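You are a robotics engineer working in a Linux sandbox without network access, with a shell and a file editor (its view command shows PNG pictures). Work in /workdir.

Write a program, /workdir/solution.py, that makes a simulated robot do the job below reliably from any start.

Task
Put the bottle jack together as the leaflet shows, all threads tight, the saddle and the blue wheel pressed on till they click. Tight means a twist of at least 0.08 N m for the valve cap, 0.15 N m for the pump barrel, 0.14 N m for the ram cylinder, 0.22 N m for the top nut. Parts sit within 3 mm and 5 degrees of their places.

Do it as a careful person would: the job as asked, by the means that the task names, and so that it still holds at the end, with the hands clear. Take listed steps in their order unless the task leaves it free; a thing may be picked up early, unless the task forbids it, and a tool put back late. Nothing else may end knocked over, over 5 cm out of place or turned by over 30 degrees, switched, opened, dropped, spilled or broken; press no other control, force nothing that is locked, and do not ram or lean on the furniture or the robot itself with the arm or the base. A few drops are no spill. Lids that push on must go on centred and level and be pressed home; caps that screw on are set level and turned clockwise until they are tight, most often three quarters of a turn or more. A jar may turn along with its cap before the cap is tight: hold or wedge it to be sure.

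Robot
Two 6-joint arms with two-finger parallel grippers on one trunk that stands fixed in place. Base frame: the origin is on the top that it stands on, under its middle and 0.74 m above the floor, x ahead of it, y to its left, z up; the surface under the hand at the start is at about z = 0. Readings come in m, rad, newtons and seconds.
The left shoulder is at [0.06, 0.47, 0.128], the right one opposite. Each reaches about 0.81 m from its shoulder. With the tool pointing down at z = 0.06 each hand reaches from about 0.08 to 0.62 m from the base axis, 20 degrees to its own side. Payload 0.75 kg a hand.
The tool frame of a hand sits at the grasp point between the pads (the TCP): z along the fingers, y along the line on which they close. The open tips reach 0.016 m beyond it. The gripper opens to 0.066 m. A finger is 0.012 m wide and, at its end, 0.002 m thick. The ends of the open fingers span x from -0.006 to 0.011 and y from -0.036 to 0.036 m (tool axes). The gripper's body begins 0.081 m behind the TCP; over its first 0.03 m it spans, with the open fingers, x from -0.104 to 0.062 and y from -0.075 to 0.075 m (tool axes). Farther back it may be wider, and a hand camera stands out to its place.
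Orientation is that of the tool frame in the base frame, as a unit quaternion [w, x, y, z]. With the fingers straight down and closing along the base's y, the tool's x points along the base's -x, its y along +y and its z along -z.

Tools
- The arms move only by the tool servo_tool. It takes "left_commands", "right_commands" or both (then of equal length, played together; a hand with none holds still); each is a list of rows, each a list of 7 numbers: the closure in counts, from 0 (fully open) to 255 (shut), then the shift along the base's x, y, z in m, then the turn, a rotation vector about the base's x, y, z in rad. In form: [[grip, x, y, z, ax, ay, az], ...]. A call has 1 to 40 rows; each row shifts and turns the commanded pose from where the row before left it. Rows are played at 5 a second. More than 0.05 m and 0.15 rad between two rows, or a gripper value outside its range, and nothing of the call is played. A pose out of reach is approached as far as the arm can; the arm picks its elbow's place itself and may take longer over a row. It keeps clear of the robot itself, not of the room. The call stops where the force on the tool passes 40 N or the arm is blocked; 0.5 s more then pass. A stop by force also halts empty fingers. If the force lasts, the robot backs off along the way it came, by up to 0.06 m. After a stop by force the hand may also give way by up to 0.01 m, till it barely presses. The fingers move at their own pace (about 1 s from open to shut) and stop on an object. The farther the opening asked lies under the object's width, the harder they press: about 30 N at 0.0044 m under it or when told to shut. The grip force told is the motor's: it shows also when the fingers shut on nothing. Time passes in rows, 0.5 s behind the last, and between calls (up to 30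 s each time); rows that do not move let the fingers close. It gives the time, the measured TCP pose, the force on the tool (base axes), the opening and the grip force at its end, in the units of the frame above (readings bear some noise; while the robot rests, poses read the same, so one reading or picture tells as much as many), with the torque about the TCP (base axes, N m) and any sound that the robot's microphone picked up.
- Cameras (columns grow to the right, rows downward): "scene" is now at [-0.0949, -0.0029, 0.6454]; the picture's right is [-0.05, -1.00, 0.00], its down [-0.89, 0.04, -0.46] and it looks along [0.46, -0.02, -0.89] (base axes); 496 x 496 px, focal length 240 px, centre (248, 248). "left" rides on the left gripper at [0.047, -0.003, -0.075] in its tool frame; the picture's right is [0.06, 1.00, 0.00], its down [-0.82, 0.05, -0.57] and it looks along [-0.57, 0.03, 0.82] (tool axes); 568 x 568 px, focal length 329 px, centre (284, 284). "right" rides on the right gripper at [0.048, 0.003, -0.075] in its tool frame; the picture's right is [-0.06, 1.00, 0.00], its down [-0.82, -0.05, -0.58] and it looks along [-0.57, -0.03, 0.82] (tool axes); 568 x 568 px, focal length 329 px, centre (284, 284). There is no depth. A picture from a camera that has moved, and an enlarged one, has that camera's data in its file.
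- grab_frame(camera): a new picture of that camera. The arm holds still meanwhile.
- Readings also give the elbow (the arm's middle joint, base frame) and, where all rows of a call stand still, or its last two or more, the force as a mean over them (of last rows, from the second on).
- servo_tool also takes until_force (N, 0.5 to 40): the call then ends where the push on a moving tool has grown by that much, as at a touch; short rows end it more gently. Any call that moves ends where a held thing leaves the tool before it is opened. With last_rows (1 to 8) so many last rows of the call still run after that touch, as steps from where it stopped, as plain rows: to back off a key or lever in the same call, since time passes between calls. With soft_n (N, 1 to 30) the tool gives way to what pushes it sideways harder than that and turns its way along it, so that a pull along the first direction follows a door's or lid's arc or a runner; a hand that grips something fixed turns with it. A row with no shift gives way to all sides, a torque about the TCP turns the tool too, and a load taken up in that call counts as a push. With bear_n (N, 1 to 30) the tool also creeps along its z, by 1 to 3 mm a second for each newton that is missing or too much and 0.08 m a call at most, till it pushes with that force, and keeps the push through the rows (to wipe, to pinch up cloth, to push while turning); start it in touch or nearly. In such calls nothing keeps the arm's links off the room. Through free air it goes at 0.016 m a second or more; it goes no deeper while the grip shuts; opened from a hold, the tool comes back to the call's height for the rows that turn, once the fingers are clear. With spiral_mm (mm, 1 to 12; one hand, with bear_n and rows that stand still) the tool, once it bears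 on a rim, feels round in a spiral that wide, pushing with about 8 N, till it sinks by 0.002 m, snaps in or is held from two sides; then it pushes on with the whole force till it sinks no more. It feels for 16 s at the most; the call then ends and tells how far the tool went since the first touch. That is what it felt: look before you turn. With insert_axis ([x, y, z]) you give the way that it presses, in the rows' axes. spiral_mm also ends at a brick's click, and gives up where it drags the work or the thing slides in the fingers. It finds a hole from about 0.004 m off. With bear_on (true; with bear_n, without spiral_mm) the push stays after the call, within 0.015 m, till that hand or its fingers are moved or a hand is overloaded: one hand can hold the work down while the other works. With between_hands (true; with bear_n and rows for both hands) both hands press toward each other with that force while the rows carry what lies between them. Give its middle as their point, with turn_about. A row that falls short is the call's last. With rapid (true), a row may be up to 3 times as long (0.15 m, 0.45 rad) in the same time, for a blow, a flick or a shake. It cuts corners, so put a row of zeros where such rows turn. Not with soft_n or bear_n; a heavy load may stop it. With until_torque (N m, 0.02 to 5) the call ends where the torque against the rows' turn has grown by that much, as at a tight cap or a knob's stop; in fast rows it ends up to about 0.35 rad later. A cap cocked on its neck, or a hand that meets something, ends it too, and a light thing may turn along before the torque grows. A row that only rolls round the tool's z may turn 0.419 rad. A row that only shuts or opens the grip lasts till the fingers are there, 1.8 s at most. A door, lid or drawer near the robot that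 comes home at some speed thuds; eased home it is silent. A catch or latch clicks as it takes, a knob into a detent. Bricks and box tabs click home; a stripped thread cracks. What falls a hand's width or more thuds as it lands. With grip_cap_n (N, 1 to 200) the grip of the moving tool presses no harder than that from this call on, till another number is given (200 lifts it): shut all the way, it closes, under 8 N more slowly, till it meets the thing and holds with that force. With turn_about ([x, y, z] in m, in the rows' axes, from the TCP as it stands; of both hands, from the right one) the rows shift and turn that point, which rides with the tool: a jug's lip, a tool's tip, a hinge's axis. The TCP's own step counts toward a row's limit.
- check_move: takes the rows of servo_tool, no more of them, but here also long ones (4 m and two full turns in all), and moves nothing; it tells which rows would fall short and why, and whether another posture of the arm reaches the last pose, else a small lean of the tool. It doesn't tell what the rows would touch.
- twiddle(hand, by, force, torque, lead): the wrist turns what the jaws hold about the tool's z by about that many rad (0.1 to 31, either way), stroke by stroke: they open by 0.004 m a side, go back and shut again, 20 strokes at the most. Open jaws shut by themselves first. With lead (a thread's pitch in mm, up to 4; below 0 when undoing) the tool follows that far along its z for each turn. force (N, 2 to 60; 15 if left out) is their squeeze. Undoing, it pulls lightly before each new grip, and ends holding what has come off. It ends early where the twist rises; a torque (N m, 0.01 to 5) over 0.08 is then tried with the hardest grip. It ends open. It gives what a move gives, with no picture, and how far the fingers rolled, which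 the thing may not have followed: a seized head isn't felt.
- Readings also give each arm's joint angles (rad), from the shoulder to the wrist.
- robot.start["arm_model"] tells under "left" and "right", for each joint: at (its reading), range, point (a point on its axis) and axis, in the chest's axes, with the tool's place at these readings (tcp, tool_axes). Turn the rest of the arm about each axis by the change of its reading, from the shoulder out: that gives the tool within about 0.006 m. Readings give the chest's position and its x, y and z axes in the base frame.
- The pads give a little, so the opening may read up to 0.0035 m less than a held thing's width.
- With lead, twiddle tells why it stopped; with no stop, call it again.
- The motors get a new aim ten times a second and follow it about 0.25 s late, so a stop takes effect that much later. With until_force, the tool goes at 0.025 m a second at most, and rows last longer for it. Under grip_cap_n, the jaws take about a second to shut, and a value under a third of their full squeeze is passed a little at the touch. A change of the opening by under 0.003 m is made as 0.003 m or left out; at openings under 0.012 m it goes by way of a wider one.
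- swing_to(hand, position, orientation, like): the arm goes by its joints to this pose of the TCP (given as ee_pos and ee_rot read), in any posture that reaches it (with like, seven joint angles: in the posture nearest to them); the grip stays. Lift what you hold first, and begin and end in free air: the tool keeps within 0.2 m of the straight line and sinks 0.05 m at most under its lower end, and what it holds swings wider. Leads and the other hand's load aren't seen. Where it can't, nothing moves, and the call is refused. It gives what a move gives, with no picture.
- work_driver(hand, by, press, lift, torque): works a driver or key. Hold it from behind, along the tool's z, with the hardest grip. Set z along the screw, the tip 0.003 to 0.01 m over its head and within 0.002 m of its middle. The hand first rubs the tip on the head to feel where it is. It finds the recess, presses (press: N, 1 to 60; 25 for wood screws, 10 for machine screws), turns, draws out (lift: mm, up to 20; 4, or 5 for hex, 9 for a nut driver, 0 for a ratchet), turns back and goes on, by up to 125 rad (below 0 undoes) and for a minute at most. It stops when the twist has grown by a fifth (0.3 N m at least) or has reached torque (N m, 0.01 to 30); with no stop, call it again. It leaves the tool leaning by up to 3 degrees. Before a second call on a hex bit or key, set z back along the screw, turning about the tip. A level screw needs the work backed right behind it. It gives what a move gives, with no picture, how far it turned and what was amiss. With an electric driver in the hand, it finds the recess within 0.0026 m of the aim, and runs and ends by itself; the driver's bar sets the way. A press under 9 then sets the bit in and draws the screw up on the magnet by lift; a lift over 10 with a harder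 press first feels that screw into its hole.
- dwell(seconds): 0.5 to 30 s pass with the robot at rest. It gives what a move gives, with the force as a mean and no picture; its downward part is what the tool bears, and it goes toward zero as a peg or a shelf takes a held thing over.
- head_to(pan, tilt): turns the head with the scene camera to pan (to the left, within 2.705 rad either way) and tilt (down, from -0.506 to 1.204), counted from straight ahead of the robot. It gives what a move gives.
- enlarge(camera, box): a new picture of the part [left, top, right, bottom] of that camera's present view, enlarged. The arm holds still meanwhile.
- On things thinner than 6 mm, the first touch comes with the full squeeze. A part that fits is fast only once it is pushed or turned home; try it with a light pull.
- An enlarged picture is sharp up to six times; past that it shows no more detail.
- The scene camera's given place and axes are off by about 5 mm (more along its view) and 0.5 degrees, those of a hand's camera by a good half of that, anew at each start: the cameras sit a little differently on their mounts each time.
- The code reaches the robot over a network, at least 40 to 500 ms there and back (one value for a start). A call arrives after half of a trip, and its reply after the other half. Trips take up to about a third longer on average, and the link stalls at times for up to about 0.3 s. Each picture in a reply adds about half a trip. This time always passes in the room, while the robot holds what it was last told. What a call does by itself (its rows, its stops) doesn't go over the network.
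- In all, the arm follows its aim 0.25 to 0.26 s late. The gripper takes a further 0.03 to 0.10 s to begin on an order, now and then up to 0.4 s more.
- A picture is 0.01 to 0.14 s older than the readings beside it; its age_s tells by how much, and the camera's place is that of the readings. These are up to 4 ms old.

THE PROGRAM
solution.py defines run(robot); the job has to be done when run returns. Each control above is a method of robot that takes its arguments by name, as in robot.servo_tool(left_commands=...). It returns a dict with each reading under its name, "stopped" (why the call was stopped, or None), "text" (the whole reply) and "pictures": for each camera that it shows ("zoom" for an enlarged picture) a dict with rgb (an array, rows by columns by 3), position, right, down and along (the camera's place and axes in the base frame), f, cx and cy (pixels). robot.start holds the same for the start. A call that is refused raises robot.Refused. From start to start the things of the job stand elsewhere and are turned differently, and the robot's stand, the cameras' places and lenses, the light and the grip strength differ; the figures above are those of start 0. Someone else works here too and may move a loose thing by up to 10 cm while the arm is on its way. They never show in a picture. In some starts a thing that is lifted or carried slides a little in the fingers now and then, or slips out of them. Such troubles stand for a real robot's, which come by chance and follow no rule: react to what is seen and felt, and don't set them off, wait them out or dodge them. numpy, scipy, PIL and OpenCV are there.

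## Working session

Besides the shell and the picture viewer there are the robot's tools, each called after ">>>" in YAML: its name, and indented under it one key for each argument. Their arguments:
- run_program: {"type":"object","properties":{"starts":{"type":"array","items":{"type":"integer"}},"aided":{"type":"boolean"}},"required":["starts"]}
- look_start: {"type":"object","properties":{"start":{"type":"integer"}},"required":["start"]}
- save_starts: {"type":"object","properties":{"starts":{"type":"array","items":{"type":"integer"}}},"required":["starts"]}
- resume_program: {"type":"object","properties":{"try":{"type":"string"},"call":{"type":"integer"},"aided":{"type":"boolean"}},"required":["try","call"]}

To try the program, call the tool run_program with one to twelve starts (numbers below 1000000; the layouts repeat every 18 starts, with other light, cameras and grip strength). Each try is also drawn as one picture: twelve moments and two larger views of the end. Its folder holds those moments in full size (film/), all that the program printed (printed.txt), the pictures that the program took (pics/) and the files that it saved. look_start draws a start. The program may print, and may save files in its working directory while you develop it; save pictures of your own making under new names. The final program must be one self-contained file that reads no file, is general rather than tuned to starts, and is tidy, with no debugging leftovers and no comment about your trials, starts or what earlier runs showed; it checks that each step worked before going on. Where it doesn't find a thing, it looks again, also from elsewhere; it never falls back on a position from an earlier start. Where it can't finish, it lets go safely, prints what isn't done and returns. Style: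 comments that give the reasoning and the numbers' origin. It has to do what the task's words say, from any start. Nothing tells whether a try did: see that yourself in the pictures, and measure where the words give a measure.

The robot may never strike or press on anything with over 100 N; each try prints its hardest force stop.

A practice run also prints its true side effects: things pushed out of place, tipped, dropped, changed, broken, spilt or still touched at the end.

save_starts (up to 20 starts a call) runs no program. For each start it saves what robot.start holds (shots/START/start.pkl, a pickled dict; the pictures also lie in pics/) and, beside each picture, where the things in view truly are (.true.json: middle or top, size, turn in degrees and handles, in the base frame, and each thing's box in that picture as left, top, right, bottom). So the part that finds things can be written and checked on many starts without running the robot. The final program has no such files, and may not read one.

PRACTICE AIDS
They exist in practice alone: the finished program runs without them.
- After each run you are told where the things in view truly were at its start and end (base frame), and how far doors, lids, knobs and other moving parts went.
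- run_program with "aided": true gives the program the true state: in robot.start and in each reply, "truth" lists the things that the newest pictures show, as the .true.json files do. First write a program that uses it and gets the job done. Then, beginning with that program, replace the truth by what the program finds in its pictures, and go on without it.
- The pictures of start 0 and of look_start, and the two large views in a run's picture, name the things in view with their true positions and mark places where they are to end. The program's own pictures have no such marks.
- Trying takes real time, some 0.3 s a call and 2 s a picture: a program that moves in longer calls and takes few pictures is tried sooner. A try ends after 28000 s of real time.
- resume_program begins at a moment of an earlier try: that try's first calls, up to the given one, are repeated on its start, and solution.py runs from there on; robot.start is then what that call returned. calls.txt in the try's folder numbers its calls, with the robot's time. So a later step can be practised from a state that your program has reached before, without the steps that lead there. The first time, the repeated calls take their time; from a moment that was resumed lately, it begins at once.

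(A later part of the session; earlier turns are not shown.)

```bash
cd /workdir/dev && cat m9_job.py
```

```text
# ---------------------------------------------------------------- handling things

SPRINGINESS = 0.87 * MM   # how far the aim lies beyond a touch for each newton
TIPS = np.array([3, 0, 16.6]) * MM   # the middle between the fingertips, in the tool's axes


class Hands(Bench):
    """Taking things up, setting them down and sliding the base."""

    def lookout(self, arm, thing, tool):
        """Joint angles from which to look at a thing before it is taken: on the way in, unless the
        view from there is too flat or too close to tell where it lies."""
        room, poses = self.room(arm), [drawn_back(tool, 0.07)]
        for far, lean in itertools.product((0.19, 0.25), (0, 0.3, -0.3, 0.6, -0.6)):
            rot = turn(tool[:3, 1] * lean) @ swing(tool[:3, 2], -Z) @ tool[:3, :3]
            poses.append(pose(thing.centre - rot @ carry(arm.mount, [0, -0.2 * far, far]), rot))
        for T in poses:
            camera, q = T @ arm.mount, arm.joints(T)
            seen = carry(inv(camera) @ thing.T, skin_of(thing.kind))
            if (unit(thing.centre - camera[:3, 3])[2] < -0.7 and np.mean(np.abs(seen[:, :2] / seen[:, 2:]).max(axis=1) < 0.8) > 0.9
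                    and (T is poses[0] or leeway(q) > 0 and room.clearance(q, OPEN) > 0.015)):
                return q
        return arm.joints(poses[0])

    def refind(self, arm, thing, tool):
        """Correct a loose thing's pose from a picture by the hand that is to take it."""
        solids = SHAPE[thing.kind]
        self.travel(arm, self.lookout(arm, thing, tool))
        for again in (False, True):
            pic = self.go_and_look(arm, thing.centre, 0.22) if again else arm.look()
            if pic is None:
                break
            others = seen_by(pic, self.bodies(without=[thing])) + arm.in_view()
            reach = 0.025 * pic.f / np.linalg.norm(thing.centre - pic.T[:3, 3])
            score, T = settle(pic, solids, thing.T, reach, others)
            # From afar, the ends of these are hard to tell apart.
            if thing.kind in ("barrel", "lever", "ram") and abs(T[2, 2]) < 0.5:
                other_way = settle(pic, solids, spun(solids, T, HALF), 6, others)
                log("other way", other_way[0])
                if other_way[0] > score + 0.02:
                    score, T = other_way
            log("refind", thing.kind, score, (T - thing.T)[:3, 3] * 1e3, turn_of(T @ inv(thing.T))[2] / DEG, pic=pic, kind=thing.kind, T=T, width=arm.width, mount=arm.mount)
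            # From the side, the ram may be seen before the leaflet, which is as grey as it is.
            if score > (0.72 if thing.kind == "ram" and not again else 0.62):
                thing.T = T
                return
        self.loose.remove(thing)
        self.refuted.append(thing)
        raise Trouble("the %s is not where it was" % thing.kind)

    @staticmethod
    def seal_in_hand(arm, pic, held, twists, slide):
        """How well a seal is seen near that pose in the fingers, and its pose there. It may have
        slid by some mm, and rolled about its wall by about one of these angles, far side up."""
        fingers, pads = arm.in_view(load=False), inv(held) @ pose(PAD)

        def fitted(start, twist, swivel, reaches):
            T = prior = start @ pads @ pose(rot=np.array([twist, swivel, 0]) * DEG) @ inv(pads)
            for reach in reaches:
                T, share, _ = fit(pic, SHAPE["seal"], T, [slide * MM] * 3 + [5 * DEG] * 3, fingers, reach, prior, pads)
            return share, T

        trials = [fitted(inv(arm.mount) @ held, -np.sign(held[1, 3]) * twist, 0, (12, 7, 4)) for twist in twists]
        # The fit is apt to catch on the wrong one of the ring's close edges, which leaves the share under 0.68.
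        for _ in range(4):
            share, T = max(trials, key=lambda trial: trial[0])
            trials += [fitted(T, *turns, (7, 4)) for turns in ((5, 0), (-5, 0), (0, 6), (0, -6)) if share < 0.68]
        log("seal in hand", share, arm.width * 1e3, step_between(pose(PAD), arm.mount @ T @ pads) * ([1e3] * 3 + [1 / DEG] * 3), pic=pic, kind="seal", held=held, seen=arm.mount @ T, mount=arm.mount, width=arm.width)
        return share, arm.mount @ T

    def check_seal(self, arm, pic):
        """Correct the seal's pose in the fingers, and tell whether it has left the one that it was meant to have."""
        thing, held = arm.load
        share, seen = self.seal_in_hand(arm, pic, held, (0, 10, 20, 30, 40), 2)
        arm.load = thing, seen if share > 0.55 else held
        return share < 0.55 or seen[:3, 2] @ inv(hold_on(arm.hold))[:3, 2] < np.cos(12 * DEG)

    def check_load(self, arm, pic):
        """Correct the load's pose in the fingers, and tell whether it has swivelled between
        them. It is taken to have moved only where that fits the picture clearly better."""
        thing, held = arm.load
        if thing.kind == "seal":
            return self.check_seal(arm, pic)
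        prior, pads, fingers = inv(arm.mount) @ held, inv(held) @ pose(PAD), arm.in_view(load=False)
        solids = SHAPE[thing.kind]

        whole = Outline(pic, solids, prior, fingers).weight.sum() + 1e-9

        def fitted(start, slide, swivel, reaches):
            T, doubt = start, [slide * MM, min(slide, 1.2) * 0.6 * MM, slide * MM, min(swivel, 1) * DEG, swivel * DEG, min(swivel, 1) * DEG]
            for reach in reaches:
                T, share, _ = fit(pic, solids, T, doubt, fingers, reach, start, pads)
            # A quarter of any outline finds edges by chance, and a pose that shows less of it proves less.
            return (share - 0.25) * min(1, Outline(pic, solids, T, fingers).weight.sum() / whole), T

        first, trials = fitted(prior, 0.7, 0.4, (6, 4)), [fitted(prior, 3, 3 if heavy(arm) else 1, (20, 10, 4))]
        # The flutes on the wheel's rim would pass for its edges at a swivel.
        if first[0] < 0.35 and arm.jolted and thing.kind != "wheel":
            trials += [fitted(prior @ pads @ pose(rot=Y * swivel * DEG) @ inv(pads), 2, 6, (10, 4)) for swivel in range(-40, 41, 8)]
        elif first[0] < 0.35:
            trials += [fitted(shifted(prior, -pic.T[2, :3] * by), 3, 1, (10, 4)) for by in (0.005, 0.01)]
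        second = max(trials, key=lambda trial: trial[0])
        seen = arm.mount @ (second if second[0] > first[0] + 0.08 else first)[1]
        log("load", thing.kind, arm.jolted, arm.width * 1e3, *[(round(s, 2), step_between(pose(PAD), arm.mount @ T @ pads) * ([1e3] * 3 + [1 / DEG] * 3)) for s, T in (first, second)], pic=pic, kind=thing.kind, held=held, seen=seen, mount=arm.mount, width=arm.width)
        arm.load = thing, seen
        swivel = wrap(np.arctan2(seen[0, 2], -seen[2, 2]) - arm.hold.lean)
        if abs(swivel) > 5 * DEG:
            arm.hold = arm.hold._replace(lean=arm.hold.lean + swivel)
        return abs(swivel) > 5 * DEG

    def check_base(self, arm, pic, earlier=None):
        """Correct the base's place. Gives its pose as seen from here, which takes in what the arm's own is still
        off by. From close up there may be too little of it to see; what was seen just before then holds."""
        others = seen_by(pic, self.bodies(without=[self.base])) + arm.in_view()
        T = prior = inv(pic.T) @ self.base.T
        if len(Outline(pic, self.base.solids, T, others).points) < 60:
            log("base out of view")
            return self.base.T
        for reach in (12, 5):
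            T, share, _ = fit(pic, self.base.solids, T, [4 * MM, 4 * MM, 1.5 * MM, 0.3 * DEG, 0.3 * DEG, 2 * DEG], others, reach, prior)
        seen = pic.T @ T
        log("base", share, step_between(self.base.T, seen) * ([1e3] * 3 + [1 / DEG] * 3), pic=pic, Tc=T, mount=arm.mount, width=arm.width, n=len(self.to_fit))
        if share < 0.35:
            if earlier is None:
                raise Trouble("the base is not where it was")
            return earlier
        self.base.T = upright(seen)
        return seen

    def close_on(self, arm, tool, kind, without=()):
        """Go in to a hold, with the fingers as far open as there is room for, and close them."""
        width, room = HOLDS[kind][0] * MM, self.room(arm, without)
        way = [arm.joints(drawn_back(tool, by)) for by in (0, 0.015)]
        arm.open_to(width + next((more for more in (0.018, 0.013) if all(
            room.clearance(q, min(OPEN, width + more), enough=MM, table=False) >= MM for q in way)), 0.008))
        if arm.off(drawn_back(tool, 0.07), TIPS) > 0.022:
            self.travel(arm, arm.joints(drawn_back(tool, 0.07)))
        arm.line_to(drawn_back(tool, 0.025))
        arm.settle_at(drawn_back(tool, 0.025), 2.5 * MM)
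        arm.settle_at(tool, 0.8 * MM)
        arm.settle_at(tool, 1.5 * MM)
        log("at hold", step_between(tool, arm.T) * 1e3)
        if kind in RINGS and arm.hold.station == FLUSH:
            self.bear(arm, -Z, 2)
        # Under the full squeeze the fingers' edges would sink into a seal; 2 mm under its width gives some 12 N.
        arm.grip(0 if kind != "seal" else 0.004 if arm.hold.cant else 0.0025)
        log("gripped", arm.width * 1e3, step_between(tool, arm.T) * 1e3)

    def pick(self, thing, move):
        """Take a thing up, unless it turns out to lie so differently that the
        move has to be planned anew. A seal that hangs askew is put back."""
        arm, width = move.arm, HOLDS[thing.kind][0] * MM
        thing.T, arm.hold, arm.jolted = move.start.T, move.hold, False
        self.park(self.other(arm))
        arm.open_to(width + 0.018)
        self.refind(arm, thing, move.take)
        hold = inv(move.start.T) @ move.take
        site = Site({arm: self.room(arm, [thing])}, thing.kind, thing.T)
        strain, way = site.strain(arm, thing.T @ hold)
        if strain == np.inf or site.squeeze(arm, way) == np.inf or np.linalg.norm(turn_of(inv(move.start.T) @ thing.T)) > 0.5:
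            return False
        self.close_on(arm, thing.T @ hold, thing.kind, [thing])
        self.loose.remove(thing)
        self.lifted.add(thing.kind)
        if abs(arm.width - width) > min(3.5 * MM, 0.7 * width):
            raise Trouble("the fingers did not close on the %s" % thing.kind)
        held = inv(arm.T) @ thing.T
        # The fingers have brought it into the middle between them.
        arm.load = thing, shifted(held, -Y * carry(held, carry(hold, PAD))[1])
        self.ease(arm)
        # The first millimetres go slowly and straight, off the washer's peg and clear of the neighbours.
        start = arm.T
        for height in (0.006, 0.013):
            arm.step_to(shifted(start, Z * height))
        # Under a load the arm trails its aim by centimetres.
        arm.settle_at(shifted(start, Z * 0.04), 6 * MM)
        if thing.kind == "seal" and self.check_seal(arm, arm.look()):
            self.set_down(arm)
        return arm.load is not None

    def aim(self, arm, S, tool):
        """The tool's pose that puts its load at S, turned about the load's axis so as to be like tool."""
        thing, held = arm.load
        spin = yaw_of(inv(S) @ tool @ held)
        if thing.kind == "lever":
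            spin = np.round(spin / HALF) * HALF
        return S @ pose(rot=Z * spin) @ inv(held)

    def bear(self, arm, way, force, seconds=1.0, **options):
        arm.push = -way[2] * force
        return arm.play([STILL] * round(seconds * 5), bear_n=force, insert_axis=[float(v) for v in way], **options)

    def circle(self, arm, radius):
        """Go once round a small circle with a light push down. The hand trails its aim by some 1.5 mm."""
        angles = np.linspace(0, 1.25 * FULL, 16)
        marks = np.zeros((len(angles) + 2, 6))
        marks[1:-1, :2] = radius * np.c_[np.cos(angles), np.sin(angles)]
        return arm.play(np.diff(marks, axis=0), bear_n=2, insert_axis=[0, 0, -1])

    def press(self, arm, tool, force, done=lambda: False):
        """Press straight down over a pose of the tool, up to a force. Bearing down strays by a millimetre
        for each 4 N, so it goes in steps that take that out. Gives how far over that pose the hand gets."""
        wound = np.zeros(6)
        for _ in range(24):
            if done() or arm.force[2] > force:
                break
            wound += arm.step_to(shifted(tool, Z * ((arm.T - tool)[2, 3] - 0.003)))
            log("press", (arm.T - tool)[:3, 3] * 1e3, arm.force)
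        arm.play([STILL] * 4)
        height = (arm.T - tool)[2, 3]
        arm.shift_aim(-wound)
        return height

    def ease(self, arm):
        """Take the downward push off, so that the hand doesn't lurch when it opens. What the
        reading has beyond the push that was asked for is the joints' friction."""
        push, arm.push = min(arm.force[2], arm.push + 1), 0
        if push > 2:
            arm.play([np.r_[Z * push * SPRINGINESS, 0, 0, 0]])

    def let_go(self, arm):
        self.ease(arm)
        load, arm.load, width = arm.load, None, arm.width
        if load or arm.closure == 255:
            arm.grip(opening(width))
        log("let go", arm.T[:3, 3] * 1e3, arm.force)
        if load and load[0].kind == "seal":
            self.shed_seal(arm, shifted(load[1], Y * np.sign(load[1][1, 3]) * (arm.width - width) / 2))
        self.draw_back(arm)

    def shed_seal(self, arm, held):
        """Rubber may cling to the finger inside it, at that pose. Its weight peels
        it off by and by, so the hand waits at its place till it is seen to be gone."""
        start = arm.T
        for _ in range(6):
            for by in (0.005, 0.012):
                arm.step_to(drawn_back(start, by))
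            share, held = self.seal_in_hand(arm, arm.look(), held, (0, -12, -24, -36), 1)
            if share < 0.6:
                return
            arm.settle_at(start)
            arm.play([STILL] * 40)

    def draw_back(self, arm):
        # The first millimetres go in steps, as the hand strays sideways when it sets off.
        start, room = arm.T, self.room(arm)
        for by in (0.005, 0.012):
            arm.step_to(drawn_back(start, by))
        ends = [q for q in (arm.joints(drawn_back(start, by)) for by in (0.045, 0.065, 0.085)) if leeway(q) > -0.05]
        if ends:
            arm.line_to(tool_at(arm.shoulder, next((q for q in ends if room.clearance(q, arm.width) > 0.012), ends[-1])))

    def put(self, arm, S, tool):
        """Set the load down on the table."""
        thing, _ = arm.load
        self.travel(arm, arm.joints(shifted(self.aim(arm, S, tool), Z * 0.04)))
        self.check_load(arm, arm.look())
        tool = self.aim(arm, S, tool)
        arm.line_to(shifted(tool, Z * 0.012), speed=0.012)
        arm.settle_at(shifted(tool, Z * 0.003), 1.5 * MM)
        reply = self.bear(arm, -Z, 2, 1.4)
        log("put", state(arm, tool, Z, reply))
        thing.T = shifted(S, ((arm.T @ arm.load[1])[:3, 3] - S[:3, 3]) * [1, 1, 0])
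        self.loose.append(thing)
        self.let_go(arm)

    def set_down(self, arm):
        """Set the load down wherever that is easiest. A ring goes back on its rack if it can; on the
< truncated lines 272-565 >
...d / min(high - low, HALF)) + 8):
            back = low + (turned - low) % flats
            start = rolled(square, back, min(0, turned / thread - 1) * seat.short)
            arm.grip(width)
            arm.follow([np.r_[arm.q[:5], arm.joints(start)[5]]], speed=0.08, rapid=True)
            arm.settle_at(start, 1.2 * MM, PAD, tries=4)
            arm.grip(0)
            if abs(arm.width - size * MM) > (8 if kind == "nut" else 3.5) * MM:
                raise Trouble("the fingers did not close on the %s" % kind)
            # A stop takes a quarter of a second, so the end of the thread is neared slowly.
            by, brisk = min(high - back, HALF), 0.9 * thread - turned
            by, speed = (min(by, brisk), 0.035) if brisk > 0.3 and not stops else (by, 0.01)
            before, roll, twist = arm.T, arm.q[5], arm.twist
            reply = arm.follow([arm.joints(rolled(before, angle, angle / thread * seat.short + MM))
                                for angle in np.linspace(0, by, 12)[1:]], speed, until_torque=1.5 * torque)
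            gain = arm.q[5] - roll
            turned += gain
            if gain > 0.3:
                square = shifted(square, self.off_axis(before, arm.T, square))
            log("stroke", turned, "twist", twist, arm.twist, "off", step_between(start, before)[:3] * 1e3, (carry(arm.T, PAD) - carry(before, PAD)) * 1e3, "sq", (carry(square, PAD) - carry(self.base.T, seat.T[:3, 3]))[:2] * 1e3, arm.force, arm.width * 1e3, (reply["stopped"] or "")[:20], reply["text"].count("heard"))
            # One stop might be a rub. The thread is at its end when a fresh grip gets no farther than
            # the pads and joints give; thrice, if it should be longer than it has been so far.
            stops = stops + 1 if reply["stopped"] else 0
            firm = firm + 1 if stops and gain < 0.45 else 0
            if stops >= 2 and firm >= (1 if turned > 0.75 * thread else 3):
                return arm.grip(width)
            if turned > 2 * thread:
                break
        raise Trouble("the %s does not get tight" % kind)

    @staticmethod
    def off_axis(before, after, square):
        """By how much to shift the hand for its next stroke. The last one went round the part's true axis, which
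        moves if the base does, and ended with that axis between the pads. Along them, it may lie on their middle 2.5 mm."""
        R, (a, b, aimed) = (after @ inv(before))[:2, :2], (carry(T, PAD)[:2] for T in (before, after, square))
        along = before[:2, 0] @ (np.linalg.solve(np.eye(2) - R, b - R @ a) - aimed)
        shifts = 0.7 * (along - np.clip(along, -1.5 * MM, MM)), 0.8 * after[:2, 1] @ (b - aimed)
        return np.r_[np.c_[before[:2, 0], after[:2, 1]] @ np.clip(shifts, -2 * MM, 2 * MM), 0]

    def reach_over(self, seat, station, width, leans=(0,)):
        """Bring an empty hand over a part that is on its seat. Gives the arm, and its tool's pose for that place on the part."""
        site = seat_site(rooms_of(self, self.bodies()), Seat(seat.kind, seat.T[:3, 3] / MM, 20), self.base)
        site.width = width
        cost, tool, arm = min(((*site.best(arm, Hold(station, lean * DEG)), arm) for arm in self.arms.values() for lean in leans),
                              key=lambda offer: offer[0] + 0.3 * np.linalg.norm(offer[2].T[:3, 3] - site.T[:3, 3]))
        if cost == np.inf:
            raise Trouble("no hand can get at the %s" % seat.kind)
        log("reach over", seat.kind, cost, arm.side, (inv(self.base.T) @ tool)[:2, 0])
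        hold = inv(self.base.T) @ tool
        self.park(self.other(arm))
        self.travel(arm, arm.joints(drawn_back(tool, 0.045)))
        arm.grip(opening(width))
        return arm, self.check_base(arm, arm.look()) @ hold

    def centre_seal(self, arm, tool, off):
        """Close the fingers round a seal that lies off its spigot by that much, as nearly along that as there is room
        for. tool has its tips on the seal's seat. On the tank, they reach under that for a side that hangs down.
        Gives the tool's pose as it has been turned, or None if the seal jams the fingers."""
        room, tips = self.room(arm), carry(tool, TIPS)
        low, aside = Z * (0.002 if tips[2] < 0.05 else -0.006), 0.5 * off
        tools = [pose(tips + low, Z * roll) @ pose(-tips) @ tool for roll in np.arange(-90, 91, 15) * DEG]
        ways = [(T, arm.joints(shifted(T, aside))) for T in tools if np.linalg.norm(off) > 2.2 * MM]
        tool = max((T for T, q in ways if leeway(q) > 0 and room.clearance(q, OPEN, enough=MM) > 0.5 * MM),
                   key=lambda T: abs(T[:3, 1] @ off), default=shifted(tool, low))
        arm.follow([np.r_[arm.q[:5], arm.joints(tool)[5]]])
        for height in (0.018, 0):
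            arm.settle_at(shifted(tool, aside + Z * height), 1.5 * MM)
        arm.settle_at(tool, 0.8 * MM)
        arm.grip(0.053)
        log("centred", off * 1e3, tool[:2, 1], (arm.T - tool)[:3, 3] * 1e3, arm.width * 1e3, arm.force)
        closed = arm.width < 54.7 * MM
        arm.grip(0.062)
        arm.step_to(shifted(tool, Z * 0.022 - low))
        return shifted(tool, -low) if closed else None

    def tamp_seal(self, arm, tool, shift):
        """Press the seal down with both tips on its wall, that many mm to one side of its
        middle if there is room. Gives how high over its seat they end, and leaves them over it."""
        room, width = self.room(arm), 2 * WALL * MM - MM
        for shift in shift * np.array([1, 0.8, 0.6, 0]):
            at, width = nudged(tool, [shift * MM, 0, 0, 0, 0, 0]), (2 * np.sqrt(WALL ** 2 - shift ** 2) - 1) * MM
            if room.clearance(arm.joints(shifted(at, Z * 0.004)), width, enough=MM, tips=False) > 0:
                break
        arm.grip(width)
        arm.settle_at(shifted(at, Z * 0.019), 0.6 * MM)
        height = self.press(arm, at, 24)
        log("pressed", shift, height * 1e3)
        for by in (0.01, 0.022):
            arm.step_to(shifted(at, Z * by))
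        return height

    def press_seal(self, arm, seat):
        """Centre the seal on its spigot and press it down, till the tips end its thickness of 4 mm over
        its seat and it is not seen to lie aside. One that has jammed askew is rocked free. Tells whether it is home."""
        lie, height = self.look_at(seat, arm), 0
        for _ in range(4):
            arm, tool = self.reach_over(seat, 10, 0.056)
            tool = shifted(tool, carry(self.base.T, seat.T[:3, 3]) - carry(tool, TIPS))
            tool = self.centre_seal(arm, tool, np.zeros(3) if lie is None else self.base.T[:3, :2] @ lie[:2, 3])
            shifts, height = (17, -17, 0) if height > 6.5 * MM else (0,), 0
            for shift in () if tool is None else shifts:
                height = self.tamp_seal(arm, tool, shift)
            self.draw_back(arm)
            lie = self.look_at(seat, arm)
            if 2.5 * MM < height < 6.5 * MM and (lie is None or np.linalg.norm(lie[:2, 3]) < 2.2 * MM):
                return True
            if lie is None and height < 2.5 * MM:
                break
        return False

    def click(self, arm, seat):
        """Press the part on till it clicks, which takes up to 25 N: in the fingers, and where they slide on it, with their tips."""
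        for force in (12, 19) if arm and arm.load else ():
            if arm.clicks == self.clicks:
                reply = self.bear(arm, -Z, force, 2.4)
                log("press", force, state2(arm, arm.T, Z, reply))
        if arm and arm.clicks > self.clicks:
            return arm
        if arm:
            self.let_go(arm)
        top = 2 * middle(SHAPE[seat.kind])[2]
        arm, tool = self.reach_over(seat, top / MM + 7, 0.006, (0, 15, -15, 30, -30))
        tool = shifted(tool, carry(self.base.T @ seat.T, Z * top) - carry(tool, TIPS))
        arm.grip(0.006)
        arm.settle_at(shifted(tool, Z * (seat.short + 0.004)))
        clicks = arm.clicks
        height = self.press(arm, tool, 32, lambda: arm.clicks > clicks)
        log("tips", height * 1e3, arm.clicks - clicks)
        # One that has clicked before stays silent, but then the tips get down to its seated height.
        if arm.clicks == clicks and height > 0.7 * seat.short:
            raise Trouble("the %s does not click" % seat.kind)
        return arm

    def how_it_lies(self, arm, seat, pic):
        """How well a picture shows the part at its seat, and its pose in the seat's axes. A seal
        may also lie level on top of its spigot, be jammed on it, or hang down on one side."""
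        base = inv(pic.T) @ self.check_base(arm, pic)
        others, home, trials = [(self.base.solids, base)] + arm.in_view(), base @ seat.T, []
        amiss = [pose(Z * 0.01)] + [pose(rot=Z * side) @ pose((off * MM, 0, 3.5 * MM), Y * tilt * DEG)
                                    for off, tilt in ((2, 8), (5.5, 14)) for side in np.arange(0, FULL, FULL / 6)]
        for start, play in [(np.eye(4), 0.6)] + [(T, 1.5) for T in amiss if seat.kind == "seal"]:
            T = prior = home @ start
            for reach in (8, 4):
                T, share, _ = fit(pic, SHAPE[seat.kind], T, [play * MM, play * MM, 2.5 * MM, 2 * play * DEG, 2 * play * DEG, 20 * DEG],
                                  others, reach, prior)
            trials.append((share, inv(home) @ T))
        best = max(trials, key=lambda trial: trial[0])
        log("seated", seat.kind, trials[0][0], best[0], best[1][:3, 3] * 1e3, np.arccos(min(1, best[1][2, 2])) / DEG, pic=pic, Tc=home @ best[1], base=base, kind=seat.kind, n=len(self.to_fit), mount=arm.mount, width=arm.width)
        return max(trials, key=lambda trial: trial[0])

    def look_at(self, seat, arm):
        """The part's pose in its seat's axes, or None if it is not seen there. The hand that has just left it looks
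        first; where that leaves doubt, the nearer hand looks from two sides. Up to 45 % of its outline may find edges
        at an empty seat in one view, but hardly in most."""
        place, views = carry(self.base.T @ seat.T, middle(SHAPE[seat.kind])), []
        for along in [None] * bool(arm) + [unit(self.base.T[:3, :3] @ [0, side, -1.5]) for side in (1, -1)]:
            if along is not None:
                arm = self.nearer_arm(place)
            pic = arm.look() if along is None else self.go_and_look(arm, place, 0.16, along)
            with contextlib.suppress(Trouble):
                views += [self.how_it_lies(arm, seat, pic)] if pic else []
            if views and views[-1][0] > 0.5:
                return views[-1][1]
        if not views:
            raise Trouble("the base is not where it was")
        if np.median([share for share, _ in views]) > 0.38:
            return max(views, key=lambda view: view[0])[1]
        return None

    def fit_part(self, seat):
        arm = None
        if not self.placed:
            arm, tool = self.insert(seat)
            self.placed = True
        if seat.kind in SCREWED:
            if arm is None:
                arm, tool = self.reach_over(seat, HOLDS[seat.kind][1][0], HOLDS[seat.kind][0] * MM)
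            self.screw(arm, seat, tool)
        elif seat.kind in CLICKED:
            arm = self.click(arm, seat)
        elif seat.kind == "tank" and arm:
            self.bear(arm, -Z, 12, 2)   # firmly onto its seal
        elif seat.kind == "lever" and arm:
            self.push_lever_home(arm, seat, tool)
        if arm:
            self.let_go(arm)
        if not (self.press_seal(arm, seat) if seat.kind == "seal" else self.look_at(seat, arm) is not None):
            self.placed = False
            raise Trouble("the %s is not on its seat" % seat.kind)
        self.base.fitted = self.base.fitted + seat.solids
        self.to_fit.pop(0)
        self.placed = False
        for arm in self.arms.values():
            arm.mishaps.clear()

    def recover(self, seat, regrip):
        """After a trouble: get clear, and find out where everything is."""
        for arm in self.arms.values():
            if not self.parked(arm):
                self.last_seen = arm.T[:3, 3]
                arm.mishaps.append(arm.T)
                self.placed &= not arm.load
                self.withdraw(arm, seat)
        self.refresh()
        for arm in self.arms.values():
            if heavy(arm) or arm.load and regrip:
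                self.set_down(arm)
        self.measure_base()
        if seat.kind != "seal" and (self.placed or seat.kind in self.missing()):
            self.placed = self.look_at(seat, None) is not None
        self.search(any_rest=True)
        # A thin seal is hard to tell from the edges of its seat. If it is nowhere else, the fingers feel for it there.
        self.placed |= seat.kind == "seal" and "seal" in self.missing()

    def work(self):
        """Go through the steps. A step that goes wrong is tried again from what is then seen."""
        failures, settled = 0, False
        while self.to_fit:
            seat = self.to_fit[0]
            try:
                if failures:
                    self.recover(seat, regrip=failures % 2 == 0)
                if not settled and not any(arm.load for arm in self.arms.values()):
                    self.place_base()
                    settled = True
                    save(self, "placed")  # DEV
                self.fit_part(seat)
                failures = 0
                save(self, str(len(STEPS) - len(self.to_fit) - 1))  # DEV
            except Trouble as trouble:
                print("Trouble with the %s: %s." % (seat.kind, trouble))
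                log("TROUBLE", trouble)
                failures, settled = failures + 1, False
                save(self, "trouble%d" % Spy.calls)  # DEV
                if failures > 7 or max(arm.clock for arm in self.arms.values()) > PATIENCE:
                    raise

    def leave(self):
        """End with empty hands that are clear of everything. A load for which
        there is no good place is lowered till it touches, and let go there."""
        for arm in self.arms.values():
            with contextlib.suppress(Trouble):
                if self.to_fit and not self.parked(arm):
                    self.withdraw(arm, self.to_fit[0])
                if arm.load:
                    self.set_down(arm)
            with contextlib.suppress(Trouble):
                if arm.load:
                    self.park(arm)
                    for _ in range(4):
                        self.bear(arm, -Z, 3, 6)
                    self.let_go(arm)
                self.park(arm)


def run(robot):
    robot = Spy(robot)  # DEV
    job = Job(robot)
    try:
        job = begin(job)  # DEV
        job.survey() if job.base.T is None else None  # DEV
        job.work()
        print("The jack is put together.")
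    except (Trouble, robot.Refused) as trouble:
        print("Stopped, as %s. Not fitted: %s." % (trouble, ", ".join(seat.kind for seat in job.to_fit)))
    if job.base.T is not None:
        job.leave()
```

```bash
cd /workdir/dev && cat m8_plan.py
```

```text
# ---------------------------------------------------------------- where to take hold

PAD = np.array([2, 0, 10]) * MM   # the middle of the pads' flat ends, in the tool's axes

# For each kind: its width between the fingers and the places along its axis at which it may be taken,
# in mm, the best first. They leave the fingertips clear of what the part goes into.
HOLDS = {
    "valve": (10.6, [22.5, 13]), "cap": (28.1, [15, 10]), "washer": (26.5, [1.5]), "barrel": (25, [32, 22]),
    "seal": (4.5, [4]), "cylinder": (30.7, [100, 62]), "ram": (22, [126, 80]), "tank": (49, [72, 50]),
    "nut": (46.2, [14]), "wheel": (24, [11.5, 6]), "saddle": (31, [10.5, 6]), "spring": (22, [14.5, 10]),
    "plunger": (25, [40]), "lever": (15.8, [52]), "pin": (20, [46]), "handle": (22, [95]), "base": (2 * FORK, [40]),
}
RINGS = ("washer", "seal")
FLUSH = 7   # the place at which a ring is taken from the bare table: the fingertips are level with its underside
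# The twist that the task asks for in N m, and the thread's pitch in mm.
SCREWED = {"cap": (0.08, 1.5), "barrel": (0.15, 1.5), "cylinder": (0.14, 2), "nut": (0.22, 2)}
# Weight in N and height of its middle in mm, of the parts heavy enough to swivel between the fingers.
HEAVY = {"cylinder": (3.3, 57), "ram": (4.1, 70), "tank": (3.2, 45), "nut": (2.3, 12), "lever": (2.0, 50), "handle": (1.6, 85)}
WALL = 24.6   # a seal squashes in a grip across it, so it is taken by its wall, this many mm from its middle
# A hand that leans outward by more than a finger's back slopes, 26 degrees, gets down beside the cylinder. It has the
# wall, 4 mm wide and 5 high, by two corners then, and the nearer it squeezes along their diagonal the less the wall rolls.
CANT = 38 * DEG
CLICKED = ("wheel", "saddle")
SHORT = ("cap", "nut", "wheel", "saddle", "spring")
# A hold: the place on the part's axis and the hand's lean about the line on which the fingers close; for a seal,
# how far off its axis the pads are and how the hand leans outward from there; for a part
# that lies too low for the fingertips, how far over its axis the pads' middle is.
Hold = collections.namedtuple("Hold", "station lean aside cant rise", defaults=(0, 0, 0, 0))
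# Lines of sight over the part of a hand's picture that the fingers leave free.
SIGHTS = unit([(x, y, 1) for x in np.linspace(-0.75, 0.75, 9) for y in np.linspace(-0.75, -0.05, 5)])


def opening(width):
    """How far the fingers open to leave a part. Inside a seal there is little room, but its wall must be free to tip over."""
    return min(OPEN, width + (0.006 if width < 0.0075 else 0.01))


def stroke(kind):
    """By how much the hand turns to and fro when it screws; beside the barrel the post is in the way."""
    return 0.56 if kind == "barrel" else np.pi / 3


class Seat:
    """A part's place in the base's axes. It comes from the side that way points to, and starts to
    go in depth before it; from clear before it on, the hand is free to go any way. A light push
    leaves it short of its place by the length of a thread or a catch, or, for a thin ring, by what
    the fingertips stand out."""

    def __init__(self, kind, at, depth, clear=0, short=0, axis=Z, way=None, stand_off=0):
        self.kind, self.T = kind, pose(np.array(at) * MM, swing(Z, axis))
        self.entry = shifted(self.T, axis * stand_off * MM)
        self.depth, self.clear, self.short = depth * MM, max(depth, clear) * MM, short * MM
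        self.way = axis if way is None else way
        self.solids = [solid.placed(self.T) for solid in SHAPE[kind]]


# The leaflet's steps 2 to 17.
STEPS = [
    *(Seat("valve", (*port, PLATE), 13.7) for port in PORTS),
    *(Seat("cap", (*port, 23.5), 8.2, 18, short=4.5) for port in PORTS),
    Seat("washer", (*STUD, PLATE), 12.8, short=5),
    Seat("barrel", (*STUD, 20.3), 10.5, short=4.5),
    Seat("seal", (*RING, PLATE), 15, short=15),
    Seat("cylinder", (*RING, PLATE), 11.2, short=6),
    Seat("ram", (*RING, PLATE), 115),
    Seat("tank", (*RING, 23), 30, 141),
    Seat("seal", (*RING, 109), 4.5, 55.5, short=4.5),
    Seat("nut", (*RING, 114.5), 18.5, 50, short=8),
    Seat("wheel", (*WHEEL_STUD, 22.3), 10.4, short=3),
    Seat("saddle", (*RING, 154.5), 9.5, short=3),
    Seat("spring", (*STUD, 56), 5),
    Seat("plunger", (*STUD, 40.5), 20.5, 36),
    Seat("lever", (14, 0, PIVOT[2]), 17.5, axis=X, way=Z, stand_off=3.5),
    Seat("pin", (PIVOT[0], 19.5, PIVOT[2]), 34, axis=-Y),
    Seat("handle", (83, 0, PIVOT[2]), 38, axis=X),
]


def drawn_back(tool, by):
    return nudged(tool, [0, 0, -by, 0, 0, 0])


def hold_on(hold, roll=0):
    """The tool's pose in a part's axes. With no lean it comes from the part's far end."""
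    on_axis = pose((0, 0, hold.station * MM), turn(Z * roll) @ DOWN) @ pose(-X * np.sign(hold.lean) * hold.rise * MM, Y * hold.lean)
    return on_axis @ pose(Y * hold.aside * MM, X * hold.cant) @ pose(-PAD)


def rolls(kind, seated):
    """The turns about its axis at which a part can be held. Only square to the post can the hand work the barrel."""
    return np.arange(0, FULL, HALF if kind == "lever" or kind == "barrel" and seated else FULL / 6 if kind == "nut" else 15 * DEG)


def ways_to_hold(kind, T):
    """The holds on a part that lies at T, each with what it costs to take a lesser place on the part."""
    flush = kind in RINGS and T[2, 3] < 0.01
    rise = 3.5 if kind == "valve" and abs(T[2, 2]) < 0.5 else 0
    # To turn a short part over, the hand has to lean less to the side of its bracket than to that of its camera.
    between_steps = [side * lean for side in (1, -1) for lean in (37.5, 52.5, 127.5, 142.5) if kind in SHORT]
    holds = [(Hold(station, lean * DEG, aside, rise=rise), 0.2 * rank) for lean in sorted([*range(-165, 181, 15), *between_steps], key=abs)
             for rank, station in enumerate([FLUSH] if flush else HOLDS[kind][1]) for aside in ((WALL, -WALL) if kind == "seal" else (0,))]
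    # A canted hand has the middle of the wall 1.3 mm beyond that of its pads, so that the tips stand out little.
    return holds + [(Hold(2.5 + 1.3 * np.cos(CANT), 0, side * (WALL + 1.3 * np.sin(CANT)), side * CANT), 0)
                    for side in (1, -1) if kind == "seal" and not flush]


class Site:
    """A pose at which a part lies, or is to be set, and how well each arm can hold it there."""

    def __init__(self, rooms, kind, T, seat=None, base=None):
        self.rooms, self.kind, self.T, self.seat, self.base = rooms, kind, T, seat, base
        self.width = HOLDS[kind][0] * MM
        self.known = {}

    def stations(self, tool):
        """The poses that the tool passes, from the hold on outward."""
        if self.seat is not None:
            out = self.base.T[:3, :3] @ self.seat.way
            last = 0 if self.kind in SCREWED or self.kind in CLICKED else self.seat.short
            way = [shifted(tool, out * d) for d in (last, self.seat.depth, self.seat.clear + 0.02)]
            return way + [drawn_back(way[0], 0.045)]
        return [tool, drawn_back(tool, 0.03), drawn_back(tool, 0.07), shifted(tool, Z * 0.04)]

    def strain(self, arm, tool):
        """How awkward that pose of the tool is for the arm, and its joint angles on the way out."""
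        tilt = np.arccos(np.clip(-tool[2, 2], -1, 1))
        askew = abs(tool[2, 1]) > 0.1 and self.kind != "seal"
        if askew or tilt > 70 * DEG or (self.seat and self.kind in SCREWED and tilt > 5 * DEG):
            return np.inf, None
        way = np.array([arm.joints(T) for T in self.stations(tool)])
        if self.seat and self.kind in SCREWED:
            way = np.vstack([way, way[0] + np.outer([-0.5, 0.5], np.eye(6)[5]) * stroke(self.kind)])
        spare = min(map(leeway, way))
        # A load makes the arm hang, so that its aim is straighter than the elbow is.
        weight, bend = HEAVY.get(self.kind, (0, 0))[0], way[:, 2].min() - CRANK
        if spare < 0 or bend < 0.4 + 0.05 * weight or np.abs(way - way[0]).max() > 1.5:
            return np.inf, None
        stretch = (1 + 3 * weight) * max(0, 0.95 - bend) ** 2
        # The weights that the elbow, the wrist and the tool bring to bear on the shoulder, which stalls at some 12 N m.
        elbow, wrist, _ = links(arm.shoulder, way[0])
        levers = (np.array([elbow, wrist, tool[:3, 3]]) - arm.shoulder[:3, 3]) @ turn(Z * way[0][0]) @ X
        stretch += 2 * max(0, levers @ [9.3, 8.8, 3.9 + weight] - 10.5) ** 2
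        # A pose at which something went wrong before is shunned, so that the next try is a different one.
        stretch += 0.4 * sum(np.linalg.norm(row_between(T, tool) * [1, 1, 1, 0.12, 0.12, 0.12]) < 0.06 for T in arm.mishaps)
        # A leaning hand sees the ram end on, and would not notice if it hung askew.
        leaning = 3 if self.seat and self.kind == "ram" else 0.6 if self.kind == "seal" else 1
        return leaning * tilt ** 2 + stretch + 0.03 * abs(way[0][5]) + 3 * max(0, 0.15 - spare), way

    def squeeze(self, arm, way):
        """How little room the hand has on that way. The fingertips may come closer to things than the rest."""
        room, least = self.rooms[arm], 0.012
        width = opening(self.width) if self.seat else min(OPEN, self.width + 0.008)
        for q in way:
            least = room.clearance(q, width, enough=least, tips=False)
            if least < 1.5 * MM:
                return np.inf
        tips = min(room.clearance(way[0], w, enough=0.008) for w in (width, self.width))
        if tips < (-1.5 * MM if self.seat else 0):
            return np.inf
        return 0.5 * (1 - least / 0.012) ** 2 + 0.25 * (1 - tips / 0.008) ** 2

    def admits(self, arm, tool):
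        """Whether the arm reaches that pose of the tool, and has room there."""
        way = [arm.joints(T) for T in self.stations(tool)]
        return min(map(leeway, way)) > 0 and self.squeeze(arm, way) < np.inf

    def blindness(self, arm, tool):
        """How badly the hand's camera sees the base when the part is about to go in."""
        if self.seat is None:
            return 0
        camera = self.stations(tool)[1] @ arm.mount
        far = cast([(self.base.solids, inv(camera) @ self.base.T)], SIGHTS)[0]
        near = np.mean(far < 0.07)
        return 2 * near + max(0, 0.5 - 1.5 * (np.mean(far < np.inf) - near))

    def best(self, arm, hold):
        """The least cost of a hold over the rolls about the part's axis, and the tool's pose for it."""
        if (arm, hold) not in self.known:
            best = np.inf, None
            weight, height = HEAVY.get(self.kind, (0, 0))
            # The pads bear a twist of some 0.06 N m.
            if weight * abs(hold.station - height) * MM * np.hypot(*self.T[:2, 2]) < 0.06:
                tools = [self.T @ hold_on(hold, roll) for roll in rolls(self.kind, self.seat)]
                for (cost, way), tool in sorted(((self.strain(arm, T), T) for T in tools), key=lambda offer: offer[0][0]):
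                    if cost >= best[0] - 0.01:
                        break
                    cost += self.blindness(arm, tool)
                    if cost < best[0]:
                        best = min(best, (cost + self.squeeze(arm, way), tool), key=lambda offer: offer[0])
            self.known[arm, hold] = best
        return self.known[arm, hold]

    def workable(self, bound=np.inf):
        return any(self.best(arm, hold)[0] + extra < bound for hold, extra in ways_to_hold(self.kind, self.T) for arm in self.rooms)


def direct(arm, start, goal):
    """Whether the joints let the hand go straight from over one pose to over another. If not, a leaning
    hand may have to tilt on its way, and a heavy load swivels then."""
    way = np.array([arm.joints(shifted(between(start, goal, share), Z * 0.04)) for share in np.linspace(0, 1, 12)])
    return min(map(leeway, way)) > 0 and np.abs(np.diff(way, axis=0)).max() < 1


class Move:
    """The easiest way to take a part from one site to another, if there is one under the bound."""

    def __init__(self, start, goal, bound=np.inf):
        self.start, self.goal, self.cost = start, goal, np.inf
        for (hold, cost), arm in itertools.product(ways_to_hold(start.kind, start.T), start.rooms):
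            for site in sorted((start, goal), key=lambda site: not site.known):
                if cost < min(bound, self.cost):
                    cost += site.best(arm, hold)[0]
            if cost < min(bound, self.cost):
                take, leave = start.best(arm, hold)[1], goal.best(arm, hold)[1]
                if start.kind in HEAVY and hold.lean and not direct(arm, take, leave):
                    cost += 1.2
                if cost < min(bound, self.cost):
                    self.cost, self.arm, self.hold, self.take, self.leave = cost, arm, hold, take, leave


def cheapest(moves):
    return min(moves, key=lambda move: move.cost)


def rooms_of(bench, bodies):
    return {arm: Room(arm, bodies) for arm in bench.arms.values()}


def sites_of(rooms, thing):
    """A loose thing's site; two, if it lies and either end may go first."""
    flips = [overturned(EITHER_WAY[thing.kind])] if thing.either_way and abs(thing.T[2, 2]) < 0.5 else []
    return [Site(rooms, thing.kind, thing.T @ flip) for flip in [np.eye(4), *flips]]


def seat_site(rooms, seat, base):
    return Site(rooms, seat.kind, base.T @ seat.entry, seat, base)


def stages(rooms, kind, near, lift=0.0):
    """Sites on the table at which a part can be set down: at eight spots with room around them, near to given points."""
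    room = next(iter(rooms.values()))
    grid = [np.array([x, y, 0]) for x in np.arange(0.1, 0.55, 0.025) for y in np.arange(-0.4, 0.41, 0.025)]
    gaps = [room.gap(p + np.outer([0.02, 0.08], Z), enough=0.1, table=False) for p in grid]
    merits = [gap - 0.1 * min(np.linalg.norm(p - n) for n in near) - 0.1 * abs(p[1]) for p, gap in zip(grid, gaps)]
    spots = []
    for k in np.argsort(merits)[::-1]:
        if gaps[k] > 0.035 and len(spots) < 8 and all(np.linalg.norm(grid[k] - p) > 0.07 for p in spots):
            spots.append(grid[k])
    rests = [rest for rest, _ in RESTS[kind] if rest[2, 2] > -0.5 and carry(rest, skin_of(kind))[:, 2].min() < 5 * MM]
    poses = [pose(spot + Z * lift, Z * yaw) @ rest for spot in spots for rest in rests
             for yaw in (np.arange(0, FULL, 45 * DEG) if abs(rest[2, 2]) < 0.5 else [0])]
    return [Site(rooms, kind, T) for T in poses if room.gap(carry(T, skin_of(kind)), table=False) > 0.02]


def rack_sites(bench, rooms):
    """The free places for a seal on the rack."""
    poses = [rack.T @ pose(np.array(at) * MM) @ RESTS[kind][0][0] for rack in bench.fixtures[1:] for kind, at in RACK if kind == "seal"]
    return [Site(rooms, "seal", T) for T in poses if all(np.linalg.norm(thing.centre - T[:3, 3]) > 0.04 for thing in bench.loose)]


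def first_move(bench, thing, seat):
    """The first move of the easiest route to the seat, if there is one. A part that lies the wrong way, or out of
    reach of the arm that can fit it, is set down on the table on the way, once or twice;
    a seal also on its rack, as a canted hand can't take it from the table."""
    rooms = rooms_of(bench, bench.bodies(without=[thing]))
    starts, goal = sites_of(rooms, thing), seat_site(rooms, seat, bench.base)
    best = cheapest(Move(start, goal) for start in starts)
    least, stop = best.cost, 1.5   # a stop on the way costs as much as a tool that leans by 70 degrees
    if least < stop + 0.5:
        return best
    reached, leading = [], []
    stops = rack_sites(bench, rooms) * (thing.kind == "seal") + stages(rooms, thing.kind, [thing.centre, bench.base.centre])
    for stage in sorted(stops, key=lambda stage: -stage.T[2, 2]):
        if least < 3.5 * stop and stage.T[2, 2] < 0.5 < goal.T[2, 2]:
            break
        first = cheapest(Move(start, stage, least - stop) for start in starts)
        last = Move(stage, goal, least - stop)
        reached, leading = reached + [first], leading + [last]
        detour = sum(np.linalg.norm((stage.T - end.T)[:2, 3]) for end in (starts[0], goal)) - np.linalg.norm((goal.T - thing.T)[:2, 3])
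        if first.cost + stop + last.cost + detour < least:
            best, least = first, first.cost + stop + last.cost + detour
    for first, last in sorted(itertools.product(reached, leading), key=lambda pair: pair[0].cost + pair[1].cost):
        ends = first.cost + last.cost + 2 * stop
        if least > max(3.5 * stop, ends) and Move(first.goal, last.start, least - ends).cost < least - ends:
            return first
    return best if least < np.inf else None


def blocker(bench, thing, seat):
    """The loose part, if any, that keeps the hands from a thing or from its seat."""
    for where in [thing.centre] + ([carry(bench.base.T, seat.T[:3, 3])] if seat else []):
        near = sorted((t for t in bench.loose if t is not thing), key=lambda t: np.linalg.norm((t.centre - where)[:2]))
        for count in range(min(len(near), 6) + 1):
            rooms = rooms_of(bench, bench.bodies(without=[thing, *near[:count]]))
            sites = sites_of(rooms, thing) if np.array_equal(where, thing.centre) else [seat_site(rooms, seat, bench.base)]
            if any(site.workable() for site in sites):
                if count:
                    return near[count - 1]
                break
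    return None


def move_aside(bench, thing, places):
    """The move that takes a thing out of the way, and a hand's width from the base at each of its places, or None."""
    bodies = bench.bodies(without=[thing])
    spots = stages(rooms_of(bench, bodies + [([box(RED, -110, 110, -70, 70, 0, 60)], B) for B in places]
                            + [([rod(RED, 50, 0, 60)], upright(thing.T))]), thing.kind, [thing.centre])
    rooms = rooms_of(bench, bodies)
    starts, best = sites_of(rooms, thing), None
    for spot in spots:
        move = cheapest(Move(start, Site(rooms, thing.kind, spot.T), best.cost if best else np.inf) for start in starts)
        if move.cost < np.inf:
            best = move
    return best


# ---------------------------------------------------------------- where the base is to stand

def handle_room(bench, B):
    """How much room the handle has on its way into a base at B."""
    seat = STEPS[-1]
    axis = carry(B @ seat.T, np.outer(np.linspace(0.02, 0.165 + seat.clear + 0.024, 12), Z))
    return Room(bench.arms["left"], [thing.body for thing in bench.fixtures]).gap(axis, 0.012)


def suits(bench, B, bound):
    """Whether all steps that are left can be done on a base at B, none with a cost over the bound.
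    Rings can't be handed over, as they are hard to take from the bare table."""
    if handle_room(bench, B) < 0.008:
        return False
    base = Thing("base", B)
    rings = [thing for thing in bench.loose if thing.kind in RINGS and thing.T[2, 3] > 0.01]
    for n, seat in reversed(list(enumerate(bench.to_fit))):
        base.fitted = bench.base.fitted + [solid for earlier in bench.to_fit[:n] for solid in earlier.solids]
        rooms = rooms_of(bench, [thing.body for thing in [base, *bench.fixtures]])
        site = seat_site(rooms, seat, base)
        if not site.workable(bound) or any(Move(Site(rooms, ring.kind, ring.T), site, bound).cost > bound
                                           for ring in rings if ring.kind == seat.kind):
            log("unsuited", seat.kind, B[:2, 3], yaw_of(B) / DEG)
            return False
    return True


class Slide:
    """The easiest way to slide the base to a goal, held low on its post. It is too heavy to be lifted."""

    def __init__(self, bench, goal):
        self.goal, self.cost = goal, np.inf
        self.places = [between(bench.base.T, goal, share) for share in np.linspace(0, 1, 7)]
        fixed = [thing.body for thing in bench.fixtures]
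        sites = [Site(rooms_of(bench, fixed + [(bench.base.solids, B)]), "base", B) for B in self.places]
        for arm, lean, roll in itertools.product(bench.arms.values(), range(-45, 46, 15), range(0, 360, 90)):
            hold = pose(X * 22 * MM) @ hold_on(Hold(HOLDS["base"][1][0], lean * DEG), roll * DEG)
            strains, ways = zip(*(site.strain(arm, site.T @ hold) for site in sites))
            # Pulling takes the arm's strength as a load does, so it keeps its elbow bent.
            if max(strains) < np.inf and np.abs(np.diff([way[0] for way in ways], axis=0)).max() < 1:
                cost = max(strains) + 6 * max(0, 0.95 + CRANK - min(way[0][2] for way in ways)) ** 2
                if cost < self.cost:
                    cost += max(site.squeeze(arm, way) for site, way in zip(sites, ways))
                if cost < self.cost:
                    self.cost, self.arm, self.hold, self.ways = cost, arm, hold, ways

    def in_the_way(self, bench):
        """The loose things that the base or the hand would meet."""
        def meets_hand(thing):
            room = Room(self.arm, [thing.body])
            return any(room.clearance(q, 0.05, enough=0.008) < 0.008 for q in [*self.ways[0], *self.ways[-1], *(w[0] for w in self.ways)])

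        return [thing for thing in bench.loose if swept(self.places, carry(thing.T, skin_of(thing.kind))).any() or meets_hand(thing)]


def swept(places, points):
    """Which points come within 12 mm of the base's plate at one of its places."""
    return np.any([np.all(np.abs(carry(inv(B), points)[:, :2]) < [0.099, 0.059], axis=1) for B in places], axis=0)


def best_slide(bench):
    """The least slide after which the base suits all steps well, if there is one. The left arm has to reach the
    base's middle with a bent elbow, as the rings are on its side. A part that is in the way counts like 8 cm of sliding."""
    start, room = bench.base.T, Room(bench.arms["left"], [thing.body for thing in bench.fixtures])
    rack = next((thing.centre for thing in bench.loose if thing.kind in RINGS), start[:3, 3])
    shoulder = bench.nearer_arm(rack).shoulder[:3, 3]
    skins = [carry(thing.T, skin_of(thing.kind)[::3]) for thing in bench.loose]
    rim, offers = np.array([(x, y, 10) for x, y in rounded(87, 47, 12)] + [(x, y, 10) for x in (-40, 0, 40) for y in (-47, 47)]) * MM, []
    for dx, dy, yaw in itertools.product(np.arange(-0.2, 0.21, 0.025), np.arange(-0.2, 0.21, 0.025), np.arange(-120, 121, 15) * DEG):
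        B = shifted(start, [dx, dy, 0]) @ pose(rot=Z * yaw)
        if 0.28 < np.linalg.norm((carry(B, [RING[0] * MM, 0, 0]) - shoulder)[:2]) < 0.475 and handle_room(bench, B) > 0.03:
            places = [between(start, B, share) for share in np.linspace(0, 1, 5)]
            if room.gap(np.vstack([carry(place, rim) for place in places[1:]]), table=False) > 0.015:
                hits = np.add.reduceat(swept(places, np.vstack(skins)), np.cumsum([0] + [len(skin) for skin in skins[:-1]]))
                length = np.hypot(dx, dy) + 0.08 * abs(yaw)
                offers.append((length + 0.08 * np.count_nonzero(hits), length, B))
    best, least = None, np.inf
    for guess, length, B in sorted(offers, key=lambda offer: offer[0])[:80]:
        if guess < least - 0.01:
            slide = Slide(bench, B)
            cost = length + 0.08 * len(slide.in_the_way(bench)) if slide.cost < np.inf else np.inf
            if cost < least - 0.01 and suits(bench, B, 1.35):
                best, least = slide, cost
    return best
```

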